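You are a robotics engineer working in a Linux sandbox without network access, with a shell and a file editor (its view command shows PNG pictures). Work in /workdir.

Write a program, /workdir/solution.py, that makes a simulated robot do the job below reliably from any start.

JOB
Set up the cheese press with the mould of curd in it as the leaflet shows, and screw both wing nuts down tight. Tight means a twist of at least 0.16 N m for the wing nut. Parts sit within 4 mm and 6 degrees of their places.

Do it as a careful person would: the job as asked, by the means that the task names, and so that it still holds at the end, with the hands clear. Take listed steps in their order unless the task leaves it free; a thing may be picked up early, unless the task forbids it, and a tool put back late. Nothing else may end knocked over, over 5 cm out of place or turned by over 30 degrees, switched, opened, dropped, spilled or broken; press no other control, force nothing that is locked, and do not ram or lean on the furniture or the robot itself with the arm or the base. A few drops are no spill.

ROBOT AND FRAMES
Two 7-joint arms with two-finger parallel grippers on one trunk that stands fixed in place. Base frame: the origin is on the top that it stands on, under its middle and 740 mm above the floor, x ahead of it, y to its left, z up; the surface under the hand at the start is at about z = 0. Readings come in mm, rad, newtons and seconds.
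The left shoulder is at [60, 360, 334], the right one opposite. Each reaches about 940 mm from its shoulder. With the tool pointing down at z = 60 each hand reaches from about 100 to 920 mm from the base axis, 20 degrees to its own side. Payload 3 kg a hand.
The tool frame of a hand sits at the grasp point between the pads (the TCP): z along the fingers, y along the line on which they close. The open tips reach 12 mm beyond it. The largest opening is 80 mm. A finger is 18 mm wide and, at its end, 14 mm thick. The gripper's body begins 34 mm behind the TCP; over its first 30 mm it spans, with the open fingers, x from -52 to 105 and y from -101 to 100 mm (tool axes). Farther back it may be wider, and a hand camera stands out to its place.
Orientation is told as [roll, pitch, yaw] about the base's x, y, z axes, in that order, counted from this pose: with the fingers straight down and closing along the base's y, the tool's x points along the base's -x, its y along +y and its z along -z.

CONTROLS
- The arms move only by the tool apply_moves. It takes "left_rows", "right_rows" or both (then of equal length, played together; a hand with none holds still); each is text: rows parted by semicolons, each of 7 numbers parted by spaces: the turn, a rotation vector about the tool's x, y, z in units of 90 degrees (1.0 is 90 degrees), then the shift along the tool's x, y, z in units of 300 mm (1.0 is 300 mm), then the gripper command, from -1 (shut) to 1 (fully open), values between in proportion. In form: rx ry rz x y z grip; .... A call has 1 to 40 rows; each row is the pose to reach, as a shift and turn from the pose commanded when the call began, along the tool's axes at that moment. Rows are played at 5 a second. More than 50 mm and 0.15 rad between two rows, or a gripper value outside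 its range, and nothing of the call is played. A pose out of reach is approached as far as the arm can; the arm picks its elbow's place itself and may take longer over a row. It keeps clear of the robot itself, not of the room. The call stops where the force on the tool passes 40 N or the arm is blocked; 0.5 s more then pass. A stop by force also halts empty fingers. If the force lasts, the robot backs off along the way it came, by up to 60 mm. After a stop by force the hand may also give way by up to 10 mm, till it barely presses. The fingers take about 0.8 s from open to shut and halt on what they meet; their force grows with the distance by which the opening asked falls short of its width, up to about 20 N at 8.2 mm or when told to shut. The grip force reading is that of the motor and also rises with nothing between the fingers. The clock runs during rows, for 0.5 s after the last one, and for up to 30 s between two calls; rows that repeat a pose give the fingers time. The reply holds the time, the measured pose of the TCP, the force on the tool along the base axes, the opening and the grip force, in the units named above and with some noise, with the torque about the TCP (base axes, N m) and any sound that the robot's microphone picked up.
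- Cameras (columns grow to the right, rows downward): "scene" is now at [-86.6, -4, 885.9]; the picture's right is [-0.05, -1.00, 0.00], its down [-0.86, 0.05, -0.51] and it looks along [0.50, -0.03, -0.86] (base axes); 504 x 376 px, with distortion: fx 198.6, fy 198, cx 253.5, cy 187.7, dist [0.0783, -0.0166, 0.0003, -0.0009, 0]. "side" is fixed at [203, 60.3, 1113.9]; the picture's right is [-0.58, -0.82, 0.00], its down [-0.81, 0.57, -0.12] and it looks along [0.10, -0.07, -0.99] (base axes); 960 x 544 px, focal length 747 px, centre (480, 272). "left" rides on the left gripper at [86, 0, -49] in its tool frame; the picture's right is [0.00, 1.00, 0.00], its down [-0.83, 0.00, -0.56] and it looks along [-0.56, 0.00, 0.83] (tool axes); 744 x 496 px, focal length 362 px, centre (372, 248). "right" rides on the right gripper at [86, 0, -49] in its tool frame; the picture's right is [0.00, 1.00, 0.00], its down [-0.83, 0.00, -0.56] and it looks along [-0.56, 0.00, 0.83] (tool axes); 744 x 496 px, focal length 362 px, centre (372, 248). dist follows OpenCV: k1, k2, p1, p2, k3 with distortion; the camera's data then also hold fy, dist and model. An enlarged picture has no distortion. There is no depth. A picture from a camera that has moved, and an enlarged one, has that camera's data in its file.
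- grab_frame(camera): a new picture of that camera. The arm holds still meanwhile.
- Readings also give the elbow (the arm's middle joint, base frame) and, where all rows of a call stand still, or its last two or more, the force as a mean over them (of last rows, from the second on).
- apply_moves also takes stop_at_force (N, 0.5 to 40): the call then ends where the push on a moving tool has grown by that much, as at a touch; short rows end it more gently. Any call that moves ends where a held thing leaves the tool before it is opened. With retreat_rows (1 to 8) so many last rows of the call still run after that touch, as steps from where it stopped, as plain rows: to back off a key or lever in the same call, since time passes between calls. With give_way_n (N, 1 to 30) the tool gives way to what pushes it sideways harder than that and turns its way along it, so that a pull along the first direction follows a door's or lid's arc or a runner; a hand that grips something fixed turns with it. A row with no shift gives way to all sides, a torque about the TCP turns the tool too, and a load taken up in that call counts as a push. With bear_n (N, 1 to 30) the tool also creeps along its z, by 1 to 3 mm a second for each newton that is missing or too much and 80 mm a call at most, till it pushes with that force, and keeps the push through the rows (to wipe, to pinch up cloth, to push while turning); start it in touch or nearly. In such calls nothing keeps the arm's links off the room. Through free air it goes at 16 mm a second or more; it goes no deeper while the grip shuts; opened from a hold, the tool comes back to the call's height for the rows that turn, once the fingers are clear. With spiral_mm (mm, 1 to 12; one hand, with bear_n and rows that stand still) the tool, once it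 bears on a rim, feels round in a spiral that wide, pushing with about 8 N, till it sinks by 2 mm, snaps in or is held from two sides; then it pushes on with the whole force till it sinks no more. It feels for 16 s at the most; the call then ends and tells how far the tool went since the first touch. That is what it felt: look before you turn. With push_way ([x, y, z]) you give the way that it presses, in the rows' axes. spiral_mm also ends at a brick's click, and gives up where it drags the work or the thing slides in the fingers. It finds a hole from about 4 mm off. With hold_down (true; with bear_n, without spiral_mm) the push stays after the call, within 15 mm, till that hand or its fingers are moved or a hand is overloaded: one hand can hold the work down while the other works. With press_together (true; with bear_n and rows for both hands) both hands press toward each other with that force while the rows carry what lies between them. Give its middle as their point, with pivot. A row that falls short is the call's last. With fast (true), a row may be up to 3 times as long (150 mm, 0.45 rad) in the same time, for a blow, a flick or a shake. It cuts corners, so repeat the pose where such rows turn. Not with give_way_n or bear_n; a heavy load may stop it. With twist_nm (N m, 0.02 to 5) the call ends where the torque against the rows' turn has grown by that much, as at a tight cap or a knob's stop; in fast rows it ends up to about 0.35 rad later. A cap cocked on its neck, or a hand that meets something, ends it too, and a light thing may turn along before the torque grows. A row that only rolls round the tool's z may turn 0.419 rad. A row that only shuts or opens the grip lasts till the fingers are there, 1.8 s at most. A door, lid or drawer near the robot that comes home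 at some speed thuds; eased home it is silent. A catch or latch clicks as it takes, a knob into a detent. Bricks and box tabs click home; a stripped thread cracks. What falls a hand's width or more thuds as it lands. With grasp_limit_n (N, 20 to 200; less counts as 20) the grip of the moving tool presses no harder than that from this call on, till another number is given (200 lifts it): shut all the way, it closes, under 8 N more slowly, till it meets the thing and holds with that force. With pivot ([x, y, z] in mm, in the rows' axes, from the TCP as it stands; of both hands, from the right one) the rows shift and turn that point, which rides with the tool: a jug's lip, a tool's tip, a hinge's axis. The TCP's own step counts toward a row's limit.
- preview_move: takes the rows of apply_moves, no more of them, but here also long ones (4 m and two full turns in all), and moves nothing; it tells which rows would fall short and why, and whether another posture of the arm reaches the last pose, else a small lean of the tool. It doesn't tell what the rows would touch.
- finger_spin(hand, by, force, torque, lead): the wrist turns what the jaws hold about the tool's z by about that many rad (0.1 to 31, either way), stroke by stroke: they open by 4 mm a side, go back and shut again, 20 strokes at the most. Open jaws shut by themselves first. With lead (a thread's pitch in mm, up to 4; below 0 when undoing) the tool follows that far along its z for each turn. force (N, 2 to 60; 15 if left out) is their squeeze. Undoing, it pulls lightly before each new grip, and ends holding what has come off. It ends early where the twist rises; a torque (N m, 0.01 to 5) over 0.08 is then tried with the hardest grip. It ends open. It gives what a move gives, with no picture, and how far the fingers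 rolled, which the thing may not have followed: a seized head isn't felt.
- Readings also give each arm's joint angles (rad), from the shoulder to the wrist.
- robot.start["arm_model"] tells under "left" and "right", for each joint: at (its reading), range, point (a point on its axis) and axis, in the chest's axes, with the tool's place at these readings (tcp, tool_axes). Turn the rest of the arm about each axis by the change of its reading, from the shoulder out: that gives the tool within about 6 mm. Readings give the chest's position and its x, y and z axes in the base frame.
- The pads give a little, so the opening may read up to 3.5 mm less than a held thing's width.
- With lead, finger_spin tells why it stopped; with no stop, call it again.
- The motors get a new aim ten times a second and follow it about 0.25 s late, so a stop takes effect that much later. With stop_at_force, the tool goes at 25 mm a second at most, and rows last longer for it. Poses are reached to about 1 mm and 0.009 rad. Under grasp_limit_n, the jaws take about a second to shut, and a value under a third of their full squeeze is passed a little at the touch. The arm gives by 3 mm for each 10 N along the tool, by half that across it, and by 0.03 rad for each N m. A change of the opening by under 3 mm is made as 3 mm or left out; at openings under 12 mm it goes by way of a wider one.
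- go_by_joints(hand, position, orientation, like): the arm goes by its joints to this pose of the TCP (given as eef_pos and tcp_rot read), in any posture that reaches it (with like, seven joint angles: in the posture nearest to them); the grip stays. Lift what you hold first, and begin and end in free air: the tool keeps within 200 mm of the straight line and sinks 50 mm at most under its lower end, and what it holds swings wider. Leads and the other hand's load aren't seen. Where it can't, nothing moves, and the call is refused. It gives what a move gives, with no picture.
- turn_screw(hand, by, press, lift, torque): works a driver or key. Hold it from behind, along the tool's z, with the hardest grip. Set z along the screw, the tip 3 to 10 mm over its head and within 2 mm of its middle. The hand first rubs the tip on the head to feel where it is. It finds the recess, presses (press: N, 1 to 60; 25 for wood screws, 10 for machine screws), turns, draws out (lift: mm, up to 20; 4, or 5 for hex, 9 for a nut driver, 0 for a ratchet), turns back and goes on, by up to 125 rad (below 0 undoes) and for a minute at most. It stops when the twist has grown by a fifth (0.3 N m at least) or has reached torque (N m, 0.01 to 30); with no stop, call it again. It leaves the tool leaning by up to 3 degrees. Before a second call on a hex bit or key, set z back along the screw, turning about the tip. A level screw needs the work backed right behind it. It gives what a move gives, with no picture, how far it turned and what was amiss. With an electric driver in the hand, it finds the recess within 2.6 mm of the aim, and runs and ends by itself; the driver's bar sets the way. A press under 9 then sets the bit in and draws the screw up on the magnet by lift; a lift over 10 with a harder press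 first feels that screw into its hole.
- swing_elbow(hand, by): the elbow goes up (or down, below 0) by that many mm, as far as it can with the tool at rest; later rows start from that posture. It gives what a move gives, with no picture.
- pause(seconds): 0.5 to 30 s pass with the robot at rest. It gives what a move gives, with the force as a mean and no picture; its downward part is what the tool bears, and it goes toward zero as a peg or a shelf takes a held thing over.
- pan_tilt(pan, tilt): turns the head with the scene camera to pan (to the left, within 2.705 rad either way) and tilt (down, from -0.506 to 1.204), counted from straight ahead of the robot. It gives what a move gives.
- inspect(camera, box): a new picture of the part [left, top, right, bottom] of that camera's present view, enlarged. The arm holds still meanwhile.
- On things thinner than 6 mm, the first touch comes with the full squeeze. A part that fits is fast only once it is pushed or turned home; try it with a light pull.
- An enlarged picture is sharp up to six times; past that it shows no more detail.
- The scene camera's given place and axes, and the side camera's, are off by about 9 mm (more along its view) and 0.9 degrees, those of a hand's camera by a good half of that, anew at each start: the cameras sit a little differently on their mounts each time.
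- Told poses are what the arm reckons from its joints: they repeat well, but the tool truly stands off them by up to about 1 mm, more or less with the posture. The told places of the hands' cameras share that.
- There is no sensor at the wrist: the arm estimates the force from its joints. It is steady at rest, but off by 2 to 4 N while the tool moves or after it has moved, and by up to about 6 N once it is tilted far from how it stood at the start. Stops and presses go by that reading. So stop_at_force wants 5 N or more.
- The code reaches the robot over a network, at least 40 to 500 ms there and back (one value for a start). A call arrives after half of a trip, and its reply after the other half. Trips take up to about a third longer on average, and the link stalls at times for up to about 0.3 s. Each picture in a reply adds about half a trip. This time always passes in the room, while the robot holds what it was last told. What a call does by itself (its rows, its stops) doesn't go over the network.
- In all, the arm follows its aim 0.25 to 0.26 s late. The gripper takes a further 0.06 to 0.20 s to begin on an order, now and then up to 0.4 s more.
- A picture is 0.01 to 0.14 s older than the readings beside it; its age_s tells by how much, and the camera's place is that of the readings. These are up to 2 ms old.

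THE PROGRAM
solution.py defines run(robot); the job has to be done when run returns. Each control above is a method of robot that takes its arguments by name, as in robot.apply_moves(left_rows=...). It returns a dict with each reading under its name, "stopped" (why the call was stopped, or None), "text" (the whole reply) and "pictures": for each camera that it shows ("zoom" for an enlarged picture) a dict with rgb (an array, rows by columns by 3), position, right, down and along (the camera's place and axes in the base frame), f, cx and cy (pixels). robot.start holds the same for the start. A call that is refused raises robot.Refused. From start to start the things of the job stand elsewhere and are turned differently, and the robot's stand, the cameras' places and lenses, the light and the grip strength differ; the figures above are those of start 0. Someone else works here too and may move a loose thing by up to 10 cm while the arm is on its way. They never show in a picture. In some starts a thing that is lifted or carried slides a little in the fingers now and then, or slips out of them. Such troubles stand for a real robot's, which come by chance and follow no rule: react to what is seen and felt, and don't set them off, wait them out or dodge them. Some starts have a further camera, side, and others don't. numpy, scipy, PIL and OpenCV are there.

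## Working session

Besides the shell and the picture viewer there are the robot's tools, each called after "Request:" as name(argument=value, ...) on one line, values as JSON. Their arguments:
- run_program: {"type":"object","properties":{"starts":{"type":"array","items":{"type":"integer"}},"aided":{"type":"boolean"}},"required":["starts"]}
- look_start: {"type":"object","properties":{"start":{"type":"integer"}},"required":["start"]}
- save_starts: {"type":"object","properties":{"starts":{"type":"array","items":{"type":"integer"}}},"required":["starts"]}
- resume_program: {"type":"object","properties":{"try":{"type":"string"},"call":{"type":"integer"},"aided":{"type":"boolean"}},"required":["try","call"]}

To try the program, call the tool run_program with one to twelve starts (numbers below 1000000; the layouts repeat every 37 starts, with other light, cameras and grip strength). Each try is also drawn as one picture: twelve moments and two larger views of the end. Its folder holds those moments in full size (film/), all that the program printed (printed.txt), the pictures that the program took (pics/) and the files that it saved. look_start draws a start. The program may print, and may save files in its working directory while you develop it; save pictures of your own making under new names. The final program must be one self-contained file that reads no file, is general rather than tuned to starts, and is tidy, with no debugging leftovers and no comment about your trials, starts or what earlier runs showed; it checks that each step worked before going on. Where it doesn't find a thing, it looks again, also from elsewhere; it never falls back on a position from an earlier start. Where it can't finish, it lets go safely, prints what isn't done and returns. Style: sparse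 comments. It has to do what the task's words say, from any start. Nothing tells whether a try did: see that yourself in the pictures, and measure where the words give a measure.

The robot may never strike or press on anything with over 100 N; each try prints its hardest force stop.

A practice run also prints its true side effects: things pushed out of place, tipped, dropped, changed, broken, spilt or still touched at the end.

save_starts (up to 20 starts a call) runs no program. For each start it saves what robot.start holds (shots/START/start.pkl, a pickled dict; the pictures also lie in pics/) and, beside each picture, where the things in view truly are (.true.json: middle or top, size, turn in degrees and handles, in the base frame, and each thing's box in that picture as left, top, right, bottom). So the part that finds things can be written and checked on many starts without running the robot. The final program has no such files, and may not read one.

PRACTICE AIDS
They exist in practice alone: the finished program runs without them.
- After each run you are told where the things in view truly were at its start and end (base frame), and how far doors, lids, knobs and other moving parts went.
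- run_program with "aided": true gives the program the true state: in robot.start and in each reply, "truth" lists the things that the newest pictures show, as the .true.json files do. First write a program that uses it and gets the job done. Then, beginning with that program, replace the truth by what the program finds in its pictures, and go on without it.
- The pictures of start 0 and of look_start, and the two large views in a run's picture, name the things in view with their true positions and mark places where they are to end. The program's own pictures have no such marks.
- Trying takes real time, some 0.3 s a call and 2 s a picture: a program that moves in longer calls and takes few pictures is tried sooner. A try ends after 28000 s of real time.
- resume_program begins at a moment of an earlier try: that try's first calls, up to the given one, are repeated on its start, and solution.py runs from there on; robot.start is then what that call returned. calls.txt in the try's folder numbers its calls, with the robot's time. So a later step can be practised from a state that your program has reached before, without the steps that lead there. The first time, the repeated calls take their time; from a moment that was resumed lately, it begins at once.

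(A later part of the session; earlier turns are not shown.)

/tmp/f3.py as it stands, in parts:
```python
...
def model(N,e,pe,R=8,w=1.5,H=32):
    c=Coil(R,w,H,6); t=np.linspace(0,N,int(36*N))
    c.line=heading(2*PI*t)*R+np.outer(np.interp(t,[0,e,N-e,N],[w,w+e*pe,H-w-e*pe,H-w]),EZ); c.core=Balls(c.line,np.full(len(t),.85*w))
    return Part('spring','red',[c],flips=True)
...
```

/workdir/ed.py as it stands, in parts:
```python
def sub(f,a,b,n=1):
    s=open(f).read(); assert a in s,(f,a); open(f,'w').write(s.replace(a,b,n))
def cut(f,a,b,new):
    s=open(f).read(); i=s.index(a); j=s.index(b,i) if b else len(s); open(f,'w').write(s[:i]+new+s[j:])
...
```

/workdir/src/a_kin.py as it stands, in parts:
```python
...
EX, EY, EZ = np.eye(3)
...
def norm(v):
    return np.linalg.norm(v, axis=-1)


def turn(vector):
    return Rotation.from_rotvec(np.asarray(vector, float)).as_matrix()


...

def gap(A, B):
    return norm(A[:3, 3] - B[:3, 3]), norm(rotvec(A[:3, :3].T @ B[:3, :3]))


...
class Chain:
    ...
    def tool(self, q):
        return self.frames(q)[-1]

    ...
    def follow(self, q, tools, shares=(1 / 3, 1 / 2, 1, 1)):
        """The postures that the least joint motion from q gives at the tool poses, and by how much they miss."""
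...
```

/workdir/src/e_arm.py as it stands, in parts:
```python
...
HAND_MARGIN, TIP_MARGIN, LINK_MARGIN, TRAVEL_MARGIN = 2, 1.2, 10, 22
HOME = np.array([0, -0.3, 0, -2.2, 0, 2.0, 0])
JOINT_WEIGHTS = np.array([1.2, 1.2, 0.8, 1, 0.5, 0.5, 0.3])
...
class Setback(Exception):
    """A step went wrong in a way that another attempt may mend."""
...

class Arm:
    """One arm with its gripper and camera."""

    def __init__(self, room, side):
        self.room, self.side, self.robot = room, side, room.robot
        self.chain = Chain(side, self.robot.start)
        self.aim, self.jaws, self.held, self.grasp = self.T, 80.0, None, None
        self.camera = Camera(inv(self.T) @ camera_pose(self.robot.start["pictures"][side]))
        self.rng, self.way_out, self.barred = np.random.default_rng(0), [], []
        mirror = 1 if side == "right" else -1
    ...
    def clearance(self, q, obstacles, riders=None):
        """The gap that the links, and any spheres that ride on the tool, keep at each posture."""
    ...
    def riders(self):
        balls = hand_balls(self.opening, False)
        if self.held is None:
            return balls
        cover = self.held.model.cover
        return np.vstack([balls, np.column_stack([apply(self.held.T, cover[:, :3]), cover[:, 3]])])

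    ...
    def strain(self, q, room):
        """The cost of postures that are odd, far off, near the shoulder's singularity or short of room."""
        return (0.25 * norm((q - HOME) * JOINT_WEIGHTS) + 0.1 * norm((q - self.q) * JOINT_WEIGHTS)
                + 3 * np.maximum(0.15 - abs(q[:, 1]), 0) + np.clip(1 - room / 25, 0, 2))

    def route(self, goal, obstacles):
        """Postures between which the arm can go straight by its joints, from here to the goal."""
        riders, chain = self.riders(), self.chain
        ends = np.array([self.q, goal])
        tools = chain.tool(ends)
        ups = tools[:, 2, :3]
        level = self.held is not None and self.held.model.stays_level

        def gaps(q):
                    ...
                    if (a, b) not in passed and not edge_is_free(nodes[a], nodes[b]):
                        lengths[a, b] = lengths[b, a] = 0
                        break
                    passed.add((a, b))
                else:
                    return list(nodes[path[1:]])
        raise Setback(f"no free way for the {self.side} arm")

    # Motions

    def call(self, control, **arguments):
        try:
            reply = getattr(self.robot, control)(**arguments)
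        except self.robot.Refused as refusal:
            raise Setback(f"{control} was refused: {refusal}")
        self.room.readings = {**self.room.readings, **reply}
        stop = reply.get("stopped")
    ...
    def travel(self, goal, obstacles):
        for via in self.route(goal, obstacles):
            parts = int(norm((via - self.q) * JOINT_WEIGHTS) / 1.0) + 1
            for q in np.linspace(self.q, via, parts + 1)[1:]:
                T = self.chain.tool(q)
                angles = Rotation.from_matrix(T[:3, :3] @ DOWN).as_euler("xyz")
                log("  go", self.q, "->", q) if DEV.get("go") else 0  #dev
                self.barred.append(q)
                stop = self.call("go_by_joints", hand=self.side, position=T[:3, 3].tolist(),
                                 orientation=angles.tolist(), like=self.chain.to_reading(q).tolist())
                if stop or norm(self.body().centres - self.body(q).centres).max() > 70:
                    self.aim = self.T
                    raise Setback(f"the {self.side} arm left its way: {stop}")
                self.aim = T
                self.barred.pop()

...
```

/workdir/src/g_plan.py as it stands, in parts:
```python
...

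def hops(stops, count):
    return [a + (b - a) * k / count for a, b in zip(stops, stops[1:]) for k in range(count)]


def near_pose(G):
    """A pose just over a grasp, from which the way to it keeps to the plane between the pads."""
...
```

```bash
cd /workdir && cat src/d_vision.py; cat /tmp/f4.py; echo ------; cat /tmp/f6.py; cat q.py | head -60
```

```text
# ---------------------------------------------------------------- pictures

# Hue (degrees), saturation and lightness beside the mat's, then the spread across the hue, along it and in lightness.
COLOURS = {"mat": (162, 0.13, 0, 0.035, 0.05, 0.3), "table": (-51, 0.5, 0.2, 0.035, 0.11, 0.4),
           "red wood": (-41, 0.53, 0.1, 0.04, 0.13, 0.35), "pale wood": (-57, 0.33, 0.5, 0.03, 0.06, 0.35),
           "brass": (-73, 0.68, -0.15, 0.09, 0.25, 0.55), "curd": (-80, 0.27, 0.5, 0.035, 0.06, 0.3),
           "blue": (143, 0.44, 0, 0.05, 0.14, 0.4), "green": (-144, 0.5, 0.1, 0.06, 0.13, 0.4),
           "red": (-6, 1.15, -0.8, 0.17, 0.4, 0.7), "white": (0, 0, 0.8, 0.035, 0.035, 0.3),
           "steel": (100, 0.02, 0.35, 0.035, 0.035, 0.3), "black": (120, 0.03, -0.65, 0.04, 0.04, 0.3)}
GREY = np.array([0.12, -0.04, 0])
TONE_LOW, TONE_STEP, TONE_BINS = np.array([-0.9, -1.6, -2.2]), np.array([0.02, 0.02, 0.15]), (140, 115, 25)


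def tones(rgb):
    red, green, blue = np.moveaxis(np.log(rgb + np.float32(4)), -1, 0)
    return np.stack([red - green, blue - green, green], -1)


def colour_tables():
    """For each colour, the chance that a pixel of a given tone shows it."""
    tone = np.indices(TONE_BINS).reshape(3, -1).T * TONE_STEP + TONE_LOW - GREY
    density = {}
    for name, (hue, saturation, lightness, across, along, light) in COLOURS.items():
        miss = (tone @ turn(EZ * np.radians(hue)) - (saturation, 0, lightness)) / (along, across, light)
        density[name] = (1 + (miss ** 2).sum(1) / 8) ** -5.5 / (along * across * light)
    total = sum(density.values()) + 1
    return {name: (value / total).astype(np.float32) for name, value in density.items()}


COLOUR_TABLES = colour_tables()


class Camera:
    """Where a camera sits on its hand, and in what tone it shows the mat."""

    def __init__(self, mount):
        self.told = self.mount = mount
        self.tint = np.array([-0.13, 0.06, 4.37])

    def balance(self, views, mat):
        points, seen = apply(mat.T, np.mgrid[-140:141:10, -400:401:10, MAT_TOP:MAT_TOP + 1].reshape(3, -1).T), []
        for view in views:
            uv = view.project(points)[0]
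            if view.camera is self:
                seen += list(tones(sample(view.smooth(0.7), uv[None])[0, view.shows(uv)]))
        for tolerance in (0.15, 0.08, 0.05):
            alike = [tone for tone in seen if norm((tone - self.tint) * (1, 1, 0.15)) < tolerance]
            self.tint = np.median(alike + [self.tint], 0)


class View:
    """A picture from a hand's camera, and whatever of the hand was in its way."""

    def __init__(self, picture, tool, camera, blockers=()):
        self.picture, self.tool, self.camera, self.blockers = picture, tool, camera, list(blockers)
        self.rgb, self.f = picture["rgb"], picture["f"]
        self.centre = np.array([picture["cx"], picture["cy"]]) - 0.5
        self.size = np.array(self.rgb.shape[1::-1])
        self.cache = {}

    @property
    def T(self):
        return self.tool @ self.camera.mount

    @property
    def eye(self):
        return self.T[:3, 3]

    def project(self, points):
        P = (points - self.eye) @ self.T[:3, :3]
        depth = np.maximum(P[..., 2], 1e-3)
        return P[..., :2] * self.f / depth[..., None] + self.centre, depth

    def shows(self, uv, border=2):
        return ((uv >= border) & (uv <= self.size - 1 - border)).all(-1)

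    def rays(self, uv):
        uv = (np.asarray(uv, float) - self.centre) / self.f
        return unit(np.concatenate([uv, np.ones_like(uv[..., :1])], -1)) @ self.T[:3, :3].T

    def at_height(self, uv, z):
        d = self.rays(uv)
        return self.eye + d * ((z - self.eye[2]) / np.minimum(d[..., 2], -1e-3))[..., None]

    def hidden(self, points, others=()):
        out = np.zeros(len(points), bool)
        for thing in [*self.blockers, *others] if len(points) else []:
            out |= thing.hides(points, self.eye)
        return out

    def smooth(self, blur):
        level = int(max(round(2 * np.log2(blur / 0.7)), 0))
        if level not in self.cache:
            self.cache[level] = cv2.GaussianBlur(self.rgb.astype(np.float32), (0, 0), 0.7 * 2 ** (level / 2))
        return self.cache[level]

    def from_hand(self):
        """The same picture in the axes of the tool, for a look at what it holds."""
        return View(self.picture, np.eye(4), self.camera, [Thing(self.blockers[0].model)])

    def likeness(self, colour):
        """Two layers: how well each pixel matches the colour, and whether it counts."""
        key = (colour, *self.camera.tint)
        if key not in self.cache:
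            bins = np.rint((tones(self.smooth(0.7)) - self.camera.tint - TONE_LOW) / TONE_STEP).astype(int)
            table = sum(COLOUR_TABLES[name] for name in colour.split(" or "))
            match = table[np.ravel_multi_index(np.moveaxis(bins, -1, 0), TONE_BINS, "clip")]
            clear = np.full(match.shape, 255, np.uint8)
            for thing in self.blockers:
                for solid in thing.model.solids:
                    uv = np.clip(self.project(apply(thing.T, solid.corners()))[0], -2e4, 2e4)
                    cv2.fillConvexPoly(clear, cv2.convexHull(uv.astype(np.int32)), 0)
            self.cache[key] = np.dstack([(match * clear).astype(np.uint8), clear])
        return self.cache[key]


def sample(image, uv, border=cv2.BORDER_REPLICATE):
    flat = np.clip(uv.reshape(len(uv), -1, 2), -1e4, 1e4).astype(np.float32)
    return cv2.remap(image, flat, None, cv2.INTER_LINEAR, borderMode=border).reshape(uv.shape[:-1] + image.shape[2:])


def share(colour, points, views):
    """How far the pictures agree that each point has the colour."""
    total = sum(sample(view.likeness(colour), view.project(points)[0], cv2.BORDER_CONSTANT) / np.float32(255)
                for view in views)
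    return total[..., 0] / np.maximum(total[..., 1], 0.5)


# ------------------------------------------------------------ edge fitting

TAPS = 14


def edge_peaks(view, uv, normal, step):
    """For each tap along each normal: the place (in taps) and weight of the nearest edge."""
    taps = np.arange(-TAPS - 2, TAPS + 3)
    tangent = normal[:, ::-1] * (1, -1)
    side = np.array([-1.5, 0, 1.5])[:, None, None] * tangent[:, None, None]
    grid = uv[:, None, None] + step * (side + taps[:, None] * normal[:, None, None])
    strip = sample(view.smooth(0.8 * step), grid)
    across = norm((strip[:, :, 2:] - strip[:, :, :-2]).mean(1))
    along = norm(strip[:, 2] - strip[:, 0])[:, 2:-2] * 2 / 3
    a, b, c = across[:, :-2], across[:, 1:-1], across[:, 2:]
    faint = 0.06 * (strip[:, 1, 2:-2].mean(-1) + 16)
    weight = (b * b / (b * b + 2 * along ** 2 + 1e-9)) ** 2 * b * b / (b * b + faint ** 2)
    peak = (b > a) & (b >= c) & (weight > 0.12)
    place = taps[2:-2] + 0.5 * (c - a) / np.maximum(2 * b - a - c, 1e-9)
    index = np.arange(2 * TAPS + 1)
    before = np.maximum.accumulate(np.where(peak, index, -99), 1)
    after = np.minimum.accumulate(np.where(peak, index, 199)[:, ::-1], 1)[:, ::-1]
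    nearest = np.clip(np.where(index - before <= after - index, before, after), 0, 2 * TAPS)
    return (np.take_along_axis(np.where(peak, place, 99), nearest, 1),
            np.take_along_axis(weight * peak, nearest, 1))


def edge_points(model, T, view, others, spacing):
    """Visible edge points: pixels, normals, and how they move with a shift and turn of the part."""
    P, D = model.edges(apply(inv(T), view.eye), spacing)
    P, D = apply(T, P), D @ T[:3, :3].T
    uv, depth = view.project(P)
    keep = view.shows(uv, 4) & (depth > 20) & (norm(np.cross(D, unit(P - view.eye))) > 0.2)
    keep[keep] = ~view.hidden(P[keep], others)
    P, D, uv, depth = P[keep], D[keep], uv[keep], depth[keep]
    tangent = unit(view.project(P + 0.05 * D)[0] - uv)
    normal = tangent[:, ::-1] * (1, -1)
    slope = np.column_stack([normal * view.f, -((uv - view.centre) * normal).sum(1)]) / depth[:, None]
    slope = slope @ view.T[:3, :3].T
    return uv, normal, np.hstack([slope, np.cross(P - apply(T, model.middle), slope)])


class Fit(Thing):
    """A thing as found: the share of its edges that the pictures show, and how firmly they fix its pose."""

    def __init__(self, model, T, support=0.0, count=0, firmness=np.zeros((6, 6))):
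        super().__init__(model, T)
        self.support, self.count, self.firmness = support, count, firmness


def nudge(model, T, delta):
    middle, R = apply(T, model.middle), turn(delta[3:])
    return pose(middle + delta[:3] - R @ middle, R) @ T


def fit(model, guess, views, shift, tilt, others=(), finest=0.15, starts=24, points=1.0, about=UPRIGHT):
    """Moves a model from its guessed pose until its edges lie on those in the pictures.

    shift (mm) and tilt (rad) tell how far off the guess may be, per axis or for all three;
    the tilt counts about the given axes.
    """
    sigma = np.concatenate([np.broadcast_to(shift, 3), np.broadcast_to(tilt, 3)]).astype(float)
    basis = block_diag(UPRIGHT, about)
    lever = np.repeat([1, 0.7 * model.reach], 3)
    spacing = (0.35 * model.reach ** 0.62 + 0.3) / points
    rng = np.random.default_rng(1)
    T, scope, last = guess, (sigma * lever).max(), False
    for _ in range(8):
        rows = []
        for view in views:
            uv, normal, J = edge_points(model, T, view, others, spacing)
            if len(uv) >= 8:
                scale = np.median(norm(J[:, :3]))
                step = max(max(scope * 2.4 / TAPS, finest) * scale, 0.7)
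                rows.append((J @ basis * sigma / step, *edge_peaks(view, uv, normal, step),
                             np.full(len(uv), step / scale)))
        if not rows:
            return Fit(model, T)
        J, place, weight, grain = (np.concatenate(a) for a in zip(*rows))
        done = offset(model, guess, T) @ basis / sigma
        x = rng.normal(size=(1 if last else starts, 6)) * np.minimum(scope / (sigma * lever), 1) * 0.8
        x[0] = 0
        trust = min(40 * len(rows) / len(J), 1)
        line = np.arange(len(J))
        for width in (1.6, 1.2, 1, 1) if last else (4, 3, 2.2, 1.6, 1.2, 1, 1):
            d = x @ J.T
            tap = np.clip(np.rint(d).astype(int) + TAPS, 0, 2 * TAPS)
            miss = place[line, tap] - d
            hit = weight[line, tap] * np.exp(-0.5 * (miss / width) ** 2)
            H = (J.T * (hit * trust)[:, None]) @ J + np.eye(6)
            x = x + np.linalg.solve(H, ((hit * trust * miss) @ J - x - done)[..., None])[..., 0]
        best = np.argmax(hit.sum(1) * trust - 0.25 * ((x + done) ** 2).sum(1))
        T = nudge(model, T, basis @ (x[best] * sigma))
        if last:
            break
        last = scope * 2.4 / TAPS <= grain.min() * 1.01 and grain.min() <= max(finest, 0.7 / scale) * 1.01
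        scope = max(scope * 0.3, 0.01)
    return Fit(model, T, hit[best].mean(), len(J), (H[best] - np.eye(6)) / np.outer(sigma, sigma))


def offset(model, T, new):
    return np.concatenate([apply(new, model.middle) - apply(T, model.middle), rotvec(new[:3, :3] @ T[:3, :3].T)])


def calibrate(cameras, views, things, doubt):
    """Corrects the cameras' mounts so that all pictures agree on the things, and tells where those then are.

    The first thing lies flat on the table.
    """
    size = 6 * (len(cameras) + len(things))
    seen = []
    for view, (k, thing) in itertools.product(views, enumerate(things)):
        found = fit(thing.model, thing.T, [view], doubt, doubt / 400, things[:k] + things[k + 1:], finest=0.4)
        if found.support > 0.35 and found.count > 30:
            R, A, m = view.T[:3, :3], np.zeros((6, size)), 6 * cameras.index(view.camera)
            A[:3, m:m + 3] = A[3:, m + 3:m + 6] = -R
            A[:3, m + 3:m + 6] = np.cross(thing.middle - view.eye, R, axis=0)
            A[:, 6 * (len(cameras) + k):][:, :6] = np.eye(6)
            slack = np.diag([0.4] * 3 + [0.002] * 3) ** 2
            firmness = np.linalg.solve(np.eye(6) + found.firmness @ slack, found.firmness)
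            seen.append((A, firmness, offset(thing.model, thing.T, found.T)))
    prior = np.array([6, 6, 6, 0.015, 0.015, 0.015] * len(cameras)
                     + [30, 30, 0.1, 1e-4, 1e-4, 0.1] + [30, 30, 30, 0.2, 0.2, 0.2] * (len(things) - 1)) ** -2.0
    x = np.zeros(size)
    for tolerance in (1e4, 300, 30, 8, 8, 8):
        H, g = np.diag(prior), np.zeros(size)
        for A, firmness, d in seen:
            weight = 1 / (1 + (d - A @ x) @ firmness @ (d - A @ x) / tolerance)
            H, g = H + weight * A.T @ firmness @ A, g + weight * A.T @ firmness @ d
        x = np.linalg.solve(H, g)
    x = x.reshape(-1, 6)
    for camera, d in zip(cameras, x):
        camera.mount = camera.mount @ pose(d[:3], turn(d[3:]))
    return [Thing(thing.model, nudge(thing.model, thing.T, d)) for thing, d in zip(things, x[len(cameras):])]


# ----------------------------------------------------------------- finding

TABLE_TOP = np.array([[70, -680], [720, 680]])


def ground(mat, points):
    """The height of the table or the mat under some points."""
    if mat is None:
        return np.zeros(points.shape[:-1])
    return MAT_TOP * (abs(apply(mat.back, points)[..., :2]) < MAT.high[:2]).all(-1)


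def set_down(part, R, places, mat):
    """Poses at which the part, turned by R, rests with its middle over the places."""
    T = np.tile(np.eye(4), (len(places), 1, 1))
    T[:, :3, :3] = R
    T[:, :2, 3] = places[:, :2] - (T[:, :3, :3] @ part.middle)[:, :2]
    corners = spread(T, part.corners)
    T[:, 2, 3] = (ground(mat, corners) - corners[..., 2]).max(1) + part.low[2] * abs(T[:, 2, 2])
    return T


def attitudes(part):
    """The ways in which a part may lie, close enough together to search by."""
    count = int(2 * PI * part.reach / (3 + part.reach / 30)) // 2 * 2
    found = []
    for rest in part.rests:
        upright = rest[2, 2] > 0.99
        steps = 1 if upright and part.round else count // 2 if upright or part.round else count
        found += [turn(EZ * 2 * PI * k / count) @ rest for k in range(steps)]
    return np.array(found)


def likely_places(part, views, mat, bounds, obstacles, count):
    """Where the colours, seen from above, best match the part's footprint: pairs of place and attitude."""
    cell = np.clip(part.reach / 14, 2, 8)
    border = part.reach + 2 * cell
    grid = np.stack(np.meshgrid(*[np.arange(a - border, b + border, cell) for a, b in bounds.T], [0],
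                                indexing="ij"), -1)[:, :, 0]
    grid[..., 2] = ground(mat, grid) + part.level
    match = share(part.colour, grid, views).astype(np.float32)
    half, turned = int(border / cell), attitudes(part)
    scores = []
    for R in turned:
        inside = np.zeros((2 * half + 1,) * 2, np.uint8)
        for solid in part.solids:
            outline = ((solid.corners() - part.middle) @ R.T)[:, 1::-1] / cell + half
            cv2.fillConvexPoly(inside, cv2.convexHull(np.rint(outline * 16).astype(np.int32)), 1, shift=4)
        around = cv2.dilate(inside, np.ones((7, 7), np.uint8)) - cv2.dilate(inside, np.ones((3, 3), np.uint8))
        scores.append(cv2.filter2D(match, -1, inside / inside.sum() - 0.8 * around / around.sum()))
    score, best, found = np.max(scores, 0), np.argmax(scores, 0), []
    score[((grid[..., :2] < bounds[0]) | (grid[..., :2] > bounds[1])).any(-1)] = 0
    while len(found) < count and score.max() > max([0.04] + [0.3 * f[0] for f in found]):
        peak = np.unravel_index(np.argmax(score), score.shape)
        if clearance(obstacles, grid[peak][None], 0) > 4:
            found.append((score[peak], grid[peak], turned[best[peak]]))
        score[norm(grid[..., :2] - grid[peak][:2]) < min(part.reach, 60)] = 0
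    return [f[1:] for f in found]


def resting_poses(part, R, place, mat):
    """The level pose at a place and, over the mat's edge, the lowest leaning one."""
    level = set_down(part, R, place[None], mat)[0]
    if part.tilt < 0.1:
        return [moved(level, EZ * height) for height in {0, part.raised}]
    leans = [mat.T[:3, axis] * angle for axis in (0, 1) for angle in np.linspace(-0.3, 0.3, 21)]
    leaning = set_down(part, turn(leans) @ R, np.tile(place, (len(leans), 1)), mat)
    lowest = leaning[np.argmin(spread(leaning, part.middle[None])[:, 0, 2] - 12 * norm(np.array(leans)))]
    return [level, lowest] if lowest[2, 2] < 0.999 else [level]


def likely_poses(part, place, views, mat):
    """Poses near a place at which the part's body falls on its colour in all pictures."""
    rng, turned = np.random.default_rng(2), attitudes(part)
    T = set_down(part, turned, np.tile(place, (len(turned), 1)), mat)
    for scatter, keep in ((4, 24), (3, 16), (2, 12), (1.2, 12), (0.7, 12)):
        step = rng.normal(size=(len(T), 60, 6)) * scatter * np.repeat([1, 0.8 / part.reach], 3)
        step[:, 0] = 0
        R = turn(step[..., 3:].reshape(-1, 3)) @ np.repeat(T[:, :3, :3], 60, 0)
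        places = spread(T, part.middle[None]) + step[..., :3]
        tried = set_down(part, R, places.reshape(-1, 3), mat).reshape(len(T), 60, 4, 4)
        score = share(part.colour, spread(tried, part.body), views).mean(-1)
        order = np.argsort(-score.max(1))[:keep]
        T = tried[order, score.argmax(1)[order]]
    found = []
    for candidate in T:
        if all(part.apart(candidate, other) > 6 for other in found):
            found.append(candidate)
    return found[:3]


def trust(thing, views, least=0.15):
    """How well a fit's edges and colour agree with the pictures. In shadow the colour tells little."""
    colour = share(thing.model.colour, apply(thing.T, thing.model.body)[None], views).mean()
    return thing.support * np.sqrt(max(colour, least))


def levelled(part, T, mat, eye):
    """The pose at which a part stands or lies level; on the ground if that is known, along the line of sight."""
    z = T[:3, 2]
    T = nudge(part, T, np.r_[0, 0, 0, rotvec(swing(z, unit(z * (EZ if abs(z[2]) > 0.7 else EX + EY))))])
    if mat is None or part.raised:
        return T
    sight = apply(T, part.middle) - eye
    drop = (set_down(part, T[:3, :3], (eye + sight)[None], mat)[0] - T)[2, 3]
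    return moved(T, sight * drop / min(sight[2], -30))


def refit(thing, views, others, shift=2.5, tilt=0.06, mat=None, finest=0.15):
    """Fits a part afresh, as standing or lying level where the pictures allow that."""
    part = thing.model
    spins, roll = (4, 0.3) if part is SPRING else (1, tilt)

    def best_fit(guesses, shift, tilts):
        fits = [fit(part, T, views, shift, (*tilts, roll), others, finest, about=level_axes(T)) for T in guesses]
        return max(fits, key=lambda option: trust(option, views))

    guesses = [thing.T @ spin(EZ, k * PI / 2) for k in range(spins)]
    free = best_fit(guesses, shift, (tilt, tilt))
    pairs = [(T, levelled(part, T, mat, views[-1].eye)) for T in guesses + [free.T]]
    guesses = [level for T, level in pairs if gap(T, level)[1] < (0.45 if mat else 0.015 + 0.8 / part.reach)]
    if not guesses:
        return free
    yaw, rise = tilt if abs(guesses[0][2, 2]) < 0.7 else 1e-4, shift if mat is None or part.raised else 0.3
    level = best_fit(guesses, (shift, shift, rise), (yaw, 1e-4))
    return level if trust(level, views) > 0.9 * trust(free, views) else free


def find(part, views, mat, count=1, bounds=TABLE_TOP, others=(), avoid=(), doubt=0):
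    """Up to so many parts of a kind that lie loose within the bounds, the surest first."""
    found = []
    for place, R in likely_places(part, views, mat, bounds, [*others, *avoid], count + 2):
        if len(part.rests) > 1:
            guesses = likely_poses(part, place, views, mat)
        else:
            guesses = resting_poses(part, R, place, mat)
        shift = 2 + part.reach / 25 + doubt
        tilt = np.minimum((0.1, 0.1, 0.1), (part.tilt, part.tilt, shift / part.reach))
        fits = [fit(part, T, views, shift, tilt, others, finest=0.3 + doubt / 4) for T in guesses]
        best = max(fits, key=lambda thing: trust(thing, views, 0))
        if len(part.rests) > 1:
            found.append(refit(best, views, others, shift / 2, 0.08, mat, 0.3))
        else:
            found.append(fit(part, best.T, views, shift / 2, tilt / 2, others, finest=0.3 + doubt / 4))
    kept = []
    for thing in sorted(found, key=lambda thing: -trust(thing, views, 0)):
        if trust(thing, views, 0) > 0.15 and all(norm(thing.middle - k.middle) > 15 for k in kept):
            kept.append(thing)
    return kept[:count]
exec(open('/workdir/q.py').read())
job=load('039_start3',0,3); r=job.room; P=job.planner
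for a in r.arms: r.robot.q[a.side]=r.park_posture(a)
r.readings={**r.readings,**r.robot.r()}
for j in range(8): r.stacked.append(Thing(STEPS[j][0],Seat(j,r.stacked).T))
seat=Seat(8,r.stacked); th=[t for t in r.loose if t.model is SPRING and t.middle[0]<200]
for i in range(6):
    thing,way,stop=P.next_move(th,seat); a=way.arm; a.jaws=way.grasp.wide; r.robot.op[a.side]=way.grasp.wide; r.readings={**r.readings,**r.robot.r()}
    obs=r.obstacles(a); g=lambda o:a.clearance(way.q[None],o,a.riders())[0]
    print(a.side,pitch(way.grasp),way.cost,way.q,way.leg[0][:3,3],'gap',g(obs),[(i,g([o]).round(1).item()) for i,o in enumerate(obs) if g([o])<20])
    t0=time.time()
    try: print(len(a.route(way.q,obs)),time.time()-t0)
    except Setback as e: print(e,time.time()-t0)
    P.tried.append((a,way.bottom))
------
exec(open('/tmp/f4.py').read().split('for i in range(6)')[0])
for side,q in ((0,[0.275,0.451,-1.595,-2.761,-2.434,3.482,0.426]),(1,[0.145,1.025,1.327,-2.21,-1.012,1.897,0.832])):
    a=r.arms[side]; q=np.array(q); r.robot.op[a.side]=34; r.readings={**r.readings,**r.robot.r()}; obs=r.obstacles(a); R=a.riders()
    print([f[:3,3].round() for f in a.chain.frames(q)[3:]])
    T=a.chain.tool(q); qq=q
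    for k in range(9):
        fr=a.chain.frames(qq); c=a.link_centres(fr); dl=obs[0].distance(c)-LINK_RADII-10; dh=obs[0].distance(apply(fr[7],R[:,:3]))-R[:,3]
        S=qq+np.random.default_rng(0).normal(size=(300,7))*.15; g=a.clearance(S,obs,R)
        print(k,qq,'link',dl.argmin(),dl.min().round(),'hand',R[dh.argmin()],dh.min().round(),'all',a.clearance(qq[None],obs,R).round(),'free22',(g>22).mean().round(2),(g>10).mean().round(2))
        T=moved(T,EZ*25); qq=np.clip(a.chain.follow(qq,T)[0],a.chain.low+.1,a.chain.high-.1)
exec(open('dev.py').read())
def load(run,k,n=0):
    st=pickle.load(open(f'runs/{run}/state{k}.pkl','rb')); job=Job(Fake(n)); r=job.room
    PARTS={p.name:p for p in BY_SIZE}
    for a,v in zip(r.arms,st['arms']): a.camera.told,a.camera.mount,a.camera.tint,a.aim,a.jaws=v
    r.mat,r.frame=Thing(MAT,st['mat']),Thing(FRAME,st['frame']); r.loose,r.stacked=([Thing(PARTS[n],T) for n,T in st[k]] for k in('loose','stacked'))
    r.furniture=[block(*b,at=T) for b,T in st['furniture']]; return job

from PIL import Image
def pitch(g): return int(round(np.degrees(np.arcsin(np.clip(g.T[2,0],-1,1)))))
def getview(job,run,name,side,opening=60):
    f=glob.glob(f'runs/{run}/pics/{name:03d}_*.json')[0]; p=json.load(open(f)); p['rgb']=np.array(Image.open(f[:-4]+'png').convert('RGB'))
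    arm=job.room.arms[side=='right']; tool=camera_pose(p)@inv(arm.camera.told)
    return View(p,tool,arm.camera,[Thing(fingers(opening),tool)])
def draw(view,thing,others=()):
    im=view.rgb.copy(); uv=edge_points(thing.model,thing.T,view,others,(0.35*thing.model.reach**.62+.3)/2.5)[0]
    for p in uv: cv2.circle(im,tuple((p*16).astype(int)),20,(0,255,255),-1,cv2.LINE_AA,4)
    return im
from mont import mont
def why(r,th,holds,arms=None):
    near=r.fixtures(th)+[th]; P=Planner(r)
    for g in holds:
        G,c=grasp_poses(th,g.entry)
        if not len(G): continue
        sp=hand_clearance(near,G,g.wide); b=sp.argmax(); s=f"p{pitch(g)} w{g.width} at{g.T[:3,3].round(0)} n{len(G)} hand {sp.max():.1f} "
        if sp.max()<=0:
            if sp.max()>-4: print(s,[getattr(t.model,'name','blk%d'%i) for i,t in enumerate(near) if hand_clearance([t],G[[b]],g.wide)[0]<0])
            continue
        for a in arms or r.arms:
            q,i=a.chain.postures(G[sp>0],.09,.11)
            if not len(q): s+=f' | {a.side[0]} noIK'; continue
            obs=r.obstacles(a,th,parked=True); room=a.clearance(q,obs); k=room.argmax()
            s+=f' | {a.side[0]} room {room[k]:.0f} own {a.clearance(q[[k]],[])[0]:.0f} {[j for j,o in enumerate(obs) if a.clearance(q[[k]],[o])[0]<min(0,a.clearance(q[[k]],[])[0]-.01)]} cost {P.pick(a,g,th,th).cost:.1f}'
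        print(s)
```

```bash
cd /workdir && cat p_offline.py pt.sh fake.py dev.py build.sh ed.py; cat devtail.py
```

```text
exec(open('dev.py').read())
def truth(n):
    out=[]
    for f in sorted(glob.glob(f'shots/{n}/pics/*.true.json')):
        for t in json.load(open(f))['things']:
            if t['name'] in KIND and not any(o['name']==t['name'] and o['centre']==t['centre'] for o in out): out.append(t)
    return out
def world(n):
    tr=truth(n); r=Room(Fake(n))
    if not any('wooden' in t['name'] for t in tr) or not any('metal' in t['name'] for t in tr): return None
    M=true_mat(tr); r.mat=Thing(MAT,M); th=[]
    for t in tr:
        x=true_thing(t,M)
        if x.model is NUT and t['tilt']>60:
            R=turn(EZ*np.radians(t['yaw']))@(turn(EX*np.radians(t['tilt'])) if t['tilt']>100 else turn(EY*(.3 if t['foot_top_z'][0]<5 else 0))@ON_SIDE)
            Rs=[R]+([turn(R[:,2]*-.6)@R,turn(R[:,2]*.6)@R] if t['tilt']<100 and t['foot_top_z'][0]<5 else [])
            Rs=[R for R in Rs if abs(R[2,0])<.5]
            x=max((Thing(NUT,pose(np.array(t['centre'])-R@NUT.middle,R)) for R in Rs),key=lambda x:(apply(x.T,NUT.body)[:,2]-ground(r.mat,apply(x.T,NUT.body))).min())
        th.append(x)
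    r.frame=[t for t in th if t.model is FRAME][0]; r.loose=[t for t in th if t.model is not FRAME]
    r.furniture=[block(-400,1000,-1200,1200,-50,0),block(0,120,25,515,-20,345,at=M@pose((157.5,0,0),turn(EY*.42))),block(-155,155,-420,420,-10,12,at=M),block(365,900,-1200,1200,0,1100,at=M)]+rests_under(r.loose)
    for a in r.arms: r.robot.q[a.side]=r.park_posture(a)
    r.readings={**r.readings,**r.robot.r()}
    return r
def desc(w):
    G=w.leg[-1]; return f"{w.arm.side[0]}{w.cost:.1f}"
def pitch(g): return int(round(np.degrees(np.arcsin(np.clip(g.T[2,0],-1,1)))))
if __name__=='__main__':
  for n in [int(a) for a in sys.argv[1:]]:
    r=world(n)
    if r is None: print(n,'skip'); continue
    P=Planner(r); line=''; T0=time.time()
    for k in range(len(STEPS)):
        seat=Seat(k,r.stacked); line+=' | '+seat.part.name[:4]; t0=time.time()
        for hop in range(4):
            c=[t for t in r.loose if t.model is seat.part]
            if not c: line+=' unseen'; break
            try: thing,way,rests=P.next_move(c,seat)
            except Setback as e: line+=f' FAIL@{c[0].middle.round()}'; r.loose.remove(c[0]); break
            line+=f' {desc(way)}p{pitch(way.grasp)}'+'S'*(way.grasp.wide!=way.grasp.ajar)
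            if rests is None:
                w=P.place(way.arm,way.grasp,seat,thing); line+=f'>{w.cost:.1f}'; r.loose.remove(thing)
                if seat.part is WASHER: line+=f'd{(r.frame.back@w.leg[-1]@inv(w.grasp.T))[2,3]-seat.z:.0f}'
                break
            w=P.put_down(way.arm,way.grasp,rests,thing); T=w.leg[-1]@inv(w.grasp.T); R=T[:3,:3].copy(); T[2,2]=np.clip(T[2,2],-1,1)
            if R[2,2]>.9: R=level(T)
            elif seat.part is NUT: R=axes(R[:,2]*(1,1,0),EZ*np.sign(R[2,1]))@turn(EZ*.3)
            r.loose[r.loose.index(thing)]=Thing(seat.part,set_down(seat.part,R,apply(T,seat.part.middle)[None],r.mat)[0]); line+=f'~{np.degrees(np.arccos(T[2,2])):.0f}'
        if time.time()-t0>15: line+=f' [{time.time()-t0:.0f}s]'
        r.stacked.append(Thing(seat.part,seat.T))
    print(n,line,round(time.time()-T0),flush=True)
#!/bin/bash
# offline planner test on two cores
a=(); b=(); i=0; for n in "$@"; do if ((i++%2)); then b+=($n); else a+=($n); fi; done
cd /workdir; (OMP_NUM_THREADS=1 python3 /tmp/p.py ${a[@]} > /tmp/p1.out 2>&1 & OMP_NUM_THREADS=1 python3 /tmp/p.py ${b[@]} > /tmp/p2.out 2>&1; wait)
sort -n /tmp/p1.out /tmp/p2.out | python3 -c "
import sys,re
for l in sys.stdin:
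    p=l.strip().split(' | '); print(p[0],' | '.join(x for x in p[1:] if 'FAIL' in x or x.count('~')>1 or '[' in x or 'unseen' in x or any(float(v)>2.2 for v in re.findall(r'[lr>](\d\.\d)',x))),p[-1].split()[-1] if len(p)>1 else '')"
# kinematic stand-in for the robot (no physics, no pictures)
import pickle
class Fake:
    class Refused(Exception): pass
    def __init__(s,n):
        s.start=pickle.load(open(f'/workdir/shots/{n}/start.pkl','rb')); s.ch={h:Chain(h,s.start) for h in('left','right')}
        s.q={h:s.ch[h].from_reading(s.start[h+'_joint angles']) for h in s.ch}; s.op={h:80. for h in s.ch}; s.calls=0
        s.mount={h:inv(s.ch[h].tool(s.q[h]))@camera_pose(s.start['pictures'][h]) for h in s.ch}
    def r(s):
        s.calls+=1; o={'stopped':None,'text':''}
        for h in s.ch:
            T=s.ch[h].tool(s.q[h]); o[h+'_eef_pos']=T[:3,3]; o[h+'_tcp_rot']=Rotation.from_matrix(T[:3,:3]@DOWN).as_euler('xyz'); o[h+'_joint angles']=s.ch[h].to_reading(s.q[h]); o[h+'_opening']=s.op[h]
        return o
    def go_by_joints(s,hand,position,orientation,like): s.q[hand]=s.ch[hand].from_reading(like); return s.r()
    def apply_moves(s,**k):
        for h in s.ch:
            if h+'_rows' in k:
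                A=s.ch[h].tool(s.q[h])
                for row in k[h+'_rows'].split(';'):
                    v=np.array(row.split(),float); s.q[h]=s.ch[h].follow(s.q[h],A@pose(v[3:6]*300,turn(v[:3]*PI/2)))[0]; s.op[h]=(v[6]+1)*40
        return s.r()
    def grab_frame(s,camera):
        C=s.ch[camera].tool(s.q[camera])@s.mount[camera]; p=dict(s.start['pictures'][camera]); p.update(position=C[:3,3],right=C[:3,0],down=C[:3,1],along=C[:3,2]); return {'pictures':{camera:p}}
import glob as _g
for _f in sorted(_g.glob('/workdir/src/[a-z]_*.py')): exec(compile(open(_f).read(),_f,'exec'))
exec(open('/workdir/devvis.py').read()); exec(open('/workdir/fake.py').read())
import time

def dev_call(*a): pass
def log(*a): pass
def dev_predict(*a): pass
#!/bin/bash
# build.sh            dev build;  build.sh final;  build.sh RUN STEP  (resume build; prints the call number)
cd /workdir
if [ "$1" = final ]; then cat src/[a-z]_*.py | grep -v '#dev$' | sed 's/  #final$//' > solution.py; exit; fi
cat src/[a-z]_*.py devtail.py | grep -v '#final$' > solution.py
if [ -n "$2" ]; then echo "RESUME='$(base64 -w0 runs/$1/state$2.pkl)'" >> solution.py
 python3 -c "import pickle;print('time',pickle.load(open('runs/$1/state$2.pkl','rb'))['time'])"; fi
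[ -f extra.py ] && cat extra.py >> solution.py; true
def sub(f,a,b,n=1):
    s=open(f).read(); assert a in s,(f,a); open(f,'w').write(s.replace(a,b,n))
def cut(f,a,b,new):
    s=open(f).read(); i=s.index(a); j=s.index(b,i) if b else len(s); open(f,'w').write(s[:i]+new+s[j:])
A,B,C,D,E,F,G,H=['/workdir/src/'+n+'.py' for n in 'a_kin b_shapes c_parts d_vision e_arm f_room g_plan h_job'.split()]


# ---- dev only
import pickle,base64,time as _time
np.set_printoptions(suppress=True,precision=2,linewidth=220)
DEV={'n':0,'t':0,'snap':0,'text':0}
RESUME=None
def _f(a): return f'{a:.2f}' if isinstance(a,(float,np.floating)) else (str(np.r_[a[:3],np.degrees(a[3:])]) if isinstance(a,np.ndarray) and a.shape==(6,) else str(a))
def log(*a):
    if DEV.get('stdout'): return print(f"[{DEV['t']:.0f}]",*map(_f,a),flush=True)
    with open('log.txt','a') as f: print(f"[{DEV['t']:.0f}]",*map(_f,a),file=f)
def dev_predict(arm,steps):
    q=DEV['q0']=arm.q
    for T in steps: q=arm.chain.follow(q,T)[0]
    DEV['q']=q
def dev_call(arm,control,args,reply):
    DEV['t']=reply['time']
    if control=='apply_moves' and not reply.get('stopped') and abs(arm.q-DEV['q']).max()>.05: log('  drift',arm.side,DEV['q0'],'->',DEV['q'],'got',arm.q)
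    if control=='go_by_joints' and abs(arm.q-arm.chain.from_reading(args['like'])).max()>.05: log('  posture',arm.side,arm.chain.from_reading(args['like']),'got',arm.q)
    if "short" in reply["text"] or "clear" in reply["text"]: log("  TEXT",[l[:200] for l in reply["text"].split("\n") if "short" in l or "clear" in l])
    if reply.get('stopped'):
        log('  stop',control,reply['stopped'].split('): ')[-1][:50],np.array(reply[arm.side+'_wrist_force']),*([] if 'force' in reply['stopped'] else [arm.q]))
    for l in reply['text'].split('\n'):
        if any(w in l.lower() for w in('sound','heard','thud','crack','click')): log('  SOUND',l[:120])
def dev_snap(name,view,thing,*a,others=()):
    DEV['snap']+=1; im=view.rgb.copy(); uv=edge_points(thing.model,thing.T,view,others,(0.35*thing.model.reach**.62+.3)/1.5)[0]
    for p in uv: cv2.circle(im,tuple((p*16).astype(int)),20,(255,0,255),-1,cv2.LINE_AA,4)
    cv2.putText(im,f"{DEV['snap']} {name}",(5,24),0,.8,(255,255,0),2); cv2.imwrite(f"s{DEV['snap']:03d}.jpg",im[...,::-1])
    log(f"  s{DEV['snap']}",name,f'{thing.support:.2f}/{thing.count}',*a)
PARTS={p.name:p for p in BY_SIZE}
def dev_state(job):
    r=job.room; pk=lambda L:[(t.model.name,t.T) for t in L]
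    st=dict(start={k:v for k,v in r.robot.start.items() if k not in('pictures','truth')},pics={a.side:{**r.robot.start['pictures'][a.side],'rgb':None} for a in r.arms},
        arms=[(a.camera.told,a.camera.mount,a.camera.tint,a.aim,a.jaws) for a in r.arms],mat=r.mat.T,frame=r.frame.T,loose=pk(r.loose),stacked=pk(r.stacked),
        furniture=[(np.c_[t.model.low,t.model.high].ravel(),t.T) for t in r.furniture],time=DEV['t'],wound=job.wound,rounds=job.rounds)
    pickle.dump(st,open(f'state{job.progress}.pkl','wb')); log('=== STEP',job.progress,STEPS[min(len(r.stacked),14)][0].name)
def dev_job(robot):
    if RESUME is None: return Job(robot)
    st=pickle.loads(base64.b64decode(RESUME))
    class R:
        start={**st['start'],**robot.start,'pictures':{k:{**v,'rgb':np.zeros((496,744,3),np.uint8)} for k,v in st['pics'].items()}}
        def __getattr__(s,k): return getattr(robot,k)
    job=Job(R()); r=job.room
    for a,v in zip(r.arms,st['arms']): a.camera.told,a.camera.mount,a.camera.tint,a.aim,a.jaws=v
    r.mat,r.frame=Thing(MAT,st['mat']),Thing(FRAME,st['frame']); r.loose,r.stacked=([Thing(PARTS[n],T) for n,T in st[k]] for k in('loose','stacked'))
    r.furniture=[block(*b,at=T) for b,T in st['furniture']]; DEV['t']=st['time']; job.wound=st.get('wound',job.wound); job.rounds=st.get('rounds',0); return job
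def dev_hook(*a): pass
```

```bash
cd /workdir && cp -r src /tmp/src_pre_rrt && python3 - <<'EOF'
from ed import *
cut(E,'    def route(self, goal, obstacles):','    # Motions','')
sub(E,'''        for via in self.route(goal, obstacles):''','''        for via in Route(self, goal, obstacles).search()[1:]:''')
sub(E,'''class Arm:
''','''def joint_distance(a, b):
    return norm((a - b) * JOINT_WEIGHTS)


class Route:
    """Postures between which an arm can go straight by its joints, from where it is to a goal."""

    def __init__(self, arm, goal, obstacles):
        self.arm, self.obstacles, self.riders = arm, obstacles, arm.riders()
        self.ends = np.array([arm.q, goal])
        chain, lifted = arm.chain, [self.ends]
        tools = chain.tool(self.ends)
        self.ups = tools[:, 2, :3] if arm.held and arm.held.model.stays_level else None
        for _ in range(8):
            tools[:, 2, 3] += 25
            lifted.append(np.clip(chain.follow(lifted[-1], tools)[0], chain.low + 0.1, chain.high - 0.1))
        lifted, gaps = np.array(lifted), self.gaps(np.vstack(lifted)).reshape(-1, 2)
        usable = np.minimum.accumulate(gaps) >= np.minimum(gaps[0], 2)
        self.anchors, self.anchor_gaps, self.widening = lifted[usable], gaps[usable], 40
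        self.trees = [[list(lifted[:k + 1, end]) for k in np.flatnonzero(usable[:, end])] for end in (0, 1)]

    def gaps(self, q):
        room = self.arm.clearance(q, self.obstacles, self.riders)
        if self.ups is not None:
            room[(self.arm.chain.tool(q)[:, 2, :3] @ self.ups.T).max(1) < np.cos(0.4)] = -np.inf
        for barred in self.arm.barred:
            room[joint_distance(q, barred) < min(0.4, 0.7 * joint_distance(self.ends, barred).min())] = -np.inf
        return room

    def reach(self, a, b):
        """The share of a straight way that is free. The margin may be short only near the ends and over them."""
        q = np.linspace(a, b, int(joint_distance(a, b) / 0.03) + 2)[1:]
        needed = self.anchor_gaps - 2 + self.widening * joint_distance(q[:, None], self.anchors)
        return np.logical_and.accumulate(self.gaps(q) >= np.minimum(needed.min(1), TRAVEL_MARGIN)).mean()

    def grow(self, tree, target):
        """Extends the nearest of a tree's paths toward a posture, and tells whether it got there."""
        path = tree[np.argmin(joint_distance(np.array([path[-1] for path in tree]), target))]
        share = self.reach(path[-1], target)
        if share > 0:
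            tree.append(path + [path[-1] + (target - path[-1]) * (1 if share == 1 else 0.7 * share)])
        return share == 1

    def sample(self, tree, scatter):
        chain, rng = self.arm.chain, self.arm.rng
        q = tree[rng.integers(len(tree))][-1] + rng.normal(size=(12, 7)) * scatter
        for _ in range(0 if self.ups is None else 3):
            T = chain.tool(q)
            T[:, :3, :3] = turn(np.cross(T[:, :3, :3] @ self.ups[0], EZ)) @ T[:, :3, :3]
            q = chain.follow(q, T, (1, 1))[0]
        q = np.clip(q, chain.low + 0.1, chain.high - 0.1)
        return q[np.argmax(self.gaps(q))]

    def shortened(self, path):
        for _ in range(4):
            path, kept = hops(path, 2) + path[-1:], [0]
            while kept[-1] < len(path) - 1:
                k = kept[-1]
                kept.append(next(j for j in range(len(path) - 1, k, -1) if j == k + 1 or self.reach(path[k], path[j]) == 1))
            path = [path[k] for k in kept[::-1]]
        return path

    def search(self):
        if self.reach(*self.ends) == 1:
            return list(self.ends)
        for count in range(500):
            own, other = self.trees[count % 2], self.trees[1 - count % 2]
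            self.widening = 40 if count < 150 else 15
            if count > 1:
                self.grow(own, self.sample(own, min(0.2 + count / 300, 0.6)))
            if self.grow(other, own[-1][-1]):
                return self.shortened(self.trees[0][-1] + self.trees[1][-1][-2::-1])
        raise Setback(f"no free way for the {self.arm.side} arm")


class Arm:
''')
sub(E,"0.25 * norm((q - HOME) * JOINT_WEIGHTS) + 0.1 * norm((q - self.q) * JOINT_WEIGHTS)","0.25 * joint_distance(q, HOME) + 0.1 * joint_distance(q, self.q)")
sub(E,"int(norm((via - self.q) * JOINT_WEIGHTS) / 1.0) + 1","int(joint_distance(via, self.q)) + 1")
s=open(G).read()
h='''def hops(stops, count):
    return [a + (b - a) * k / count for a, b in zip(stops, stops[1:]) for k in range(count)]


'''
assert h in s; open(G,'w').write(s.replace(h,''))
sub(A,"def gap(A, B):",h+"def gap(A, B):")
EOF
sed -i 's/len(a.route(way.q,obs))/(lambda p:(len(p),joint_distance(np.array(p[1:]),np.array(p[:-1])).sum().round(1),joint_distance(p[0],p[-1]).round(1)))(Route(a,way.q,obs).search())/' /tmp/f4.py; OMP_NUM_THREADS=1 python3 /tmp/f4.py
```

```text
left 15 1.4728298128053463 [ 0.275  0.451 -1.595 -2.761 -2.434  3.482  0.426] [124.025 109.626 107.639] gap 12.593204194469294 [(0, 12.6)]
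(5, np.float64(4.0), np.float64(2.5)) 0.5691413879394531
left 15 1.641405081499388 [-0.344 -0.147 -0.806 -2.887  2.411  3.269  0.633] [116.031 110.912 107.639] gap 7.121247822470849 [(0, 7.1), (1, 15.6), (2, 15.6), (3, 15.6), (4, 15.6), (5, 15.6), (6, 15.6), (7, 15.6), (8, 15.6), (9, 15.6), (10, 15.6), (11, 15.6), (12, 15.6), (13, 15.6), (14, 15.6), (15, 15.6), (16, 15.6), (17, 15.6), (18, 15.6), (19, 15.6), (20, 15.6), (21, 15.6), (22, 15.6), (23, 15.6), (24, 15.6), (25, 15.6), (26, 15.6), (27, 15.6), (28, 15.6), (29, 15.6), (30, 15.6), (31, 15.6), (32, 15.6), (33, 15.6), (34, 15.6), (35, 15.6), (36, 15.6), (37, 15.6), (38, 15.6)]
(11, np.float64(3.0), np.float64(2.3)) 0.4313640594482422
left 15 1.6434015805903057 [ 0.345  0.312 -1.653 -2.777 -2.628  3.383  0.348] [122.678 110.722 107.639] gap 16.878647262483533 [(0, 16.9)]
(7, np.float64(4.2), np.float64(2.5)) 0.8264787197113037
right 15 1.4854084065619297 [ 0.145  1.025  1.327 -2.21  -1.012  1.897  0.832] [121.094 111.432 107.639] gap 12.042522622937724 [(0, 12.0), (35, 18.7)]
(4, np.float64(3.0), np.float64(2.5)) 0.301924467086792
right 0 1.703778475456026 [ 0.007  1.02   1.376 -2.392 -1.296  2.089 -1.627] [119.19  105.06  108.127] gap 3.4663977416787617 [(0, 3.5)]
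(5, np.float64(4.6), np.float64(2.6)) 0.7230379581451416
left 15 1.7251887973827107 [ 0.206  0.55  -1.515 -2.715 -2.395  3.581  0.675] [125.042 108.219 107.639] gap 15.120361613997886 [(0, 15.1)]
(5, np.float64(3.5), np.float64(2.6)) 0.3534977436065674
```

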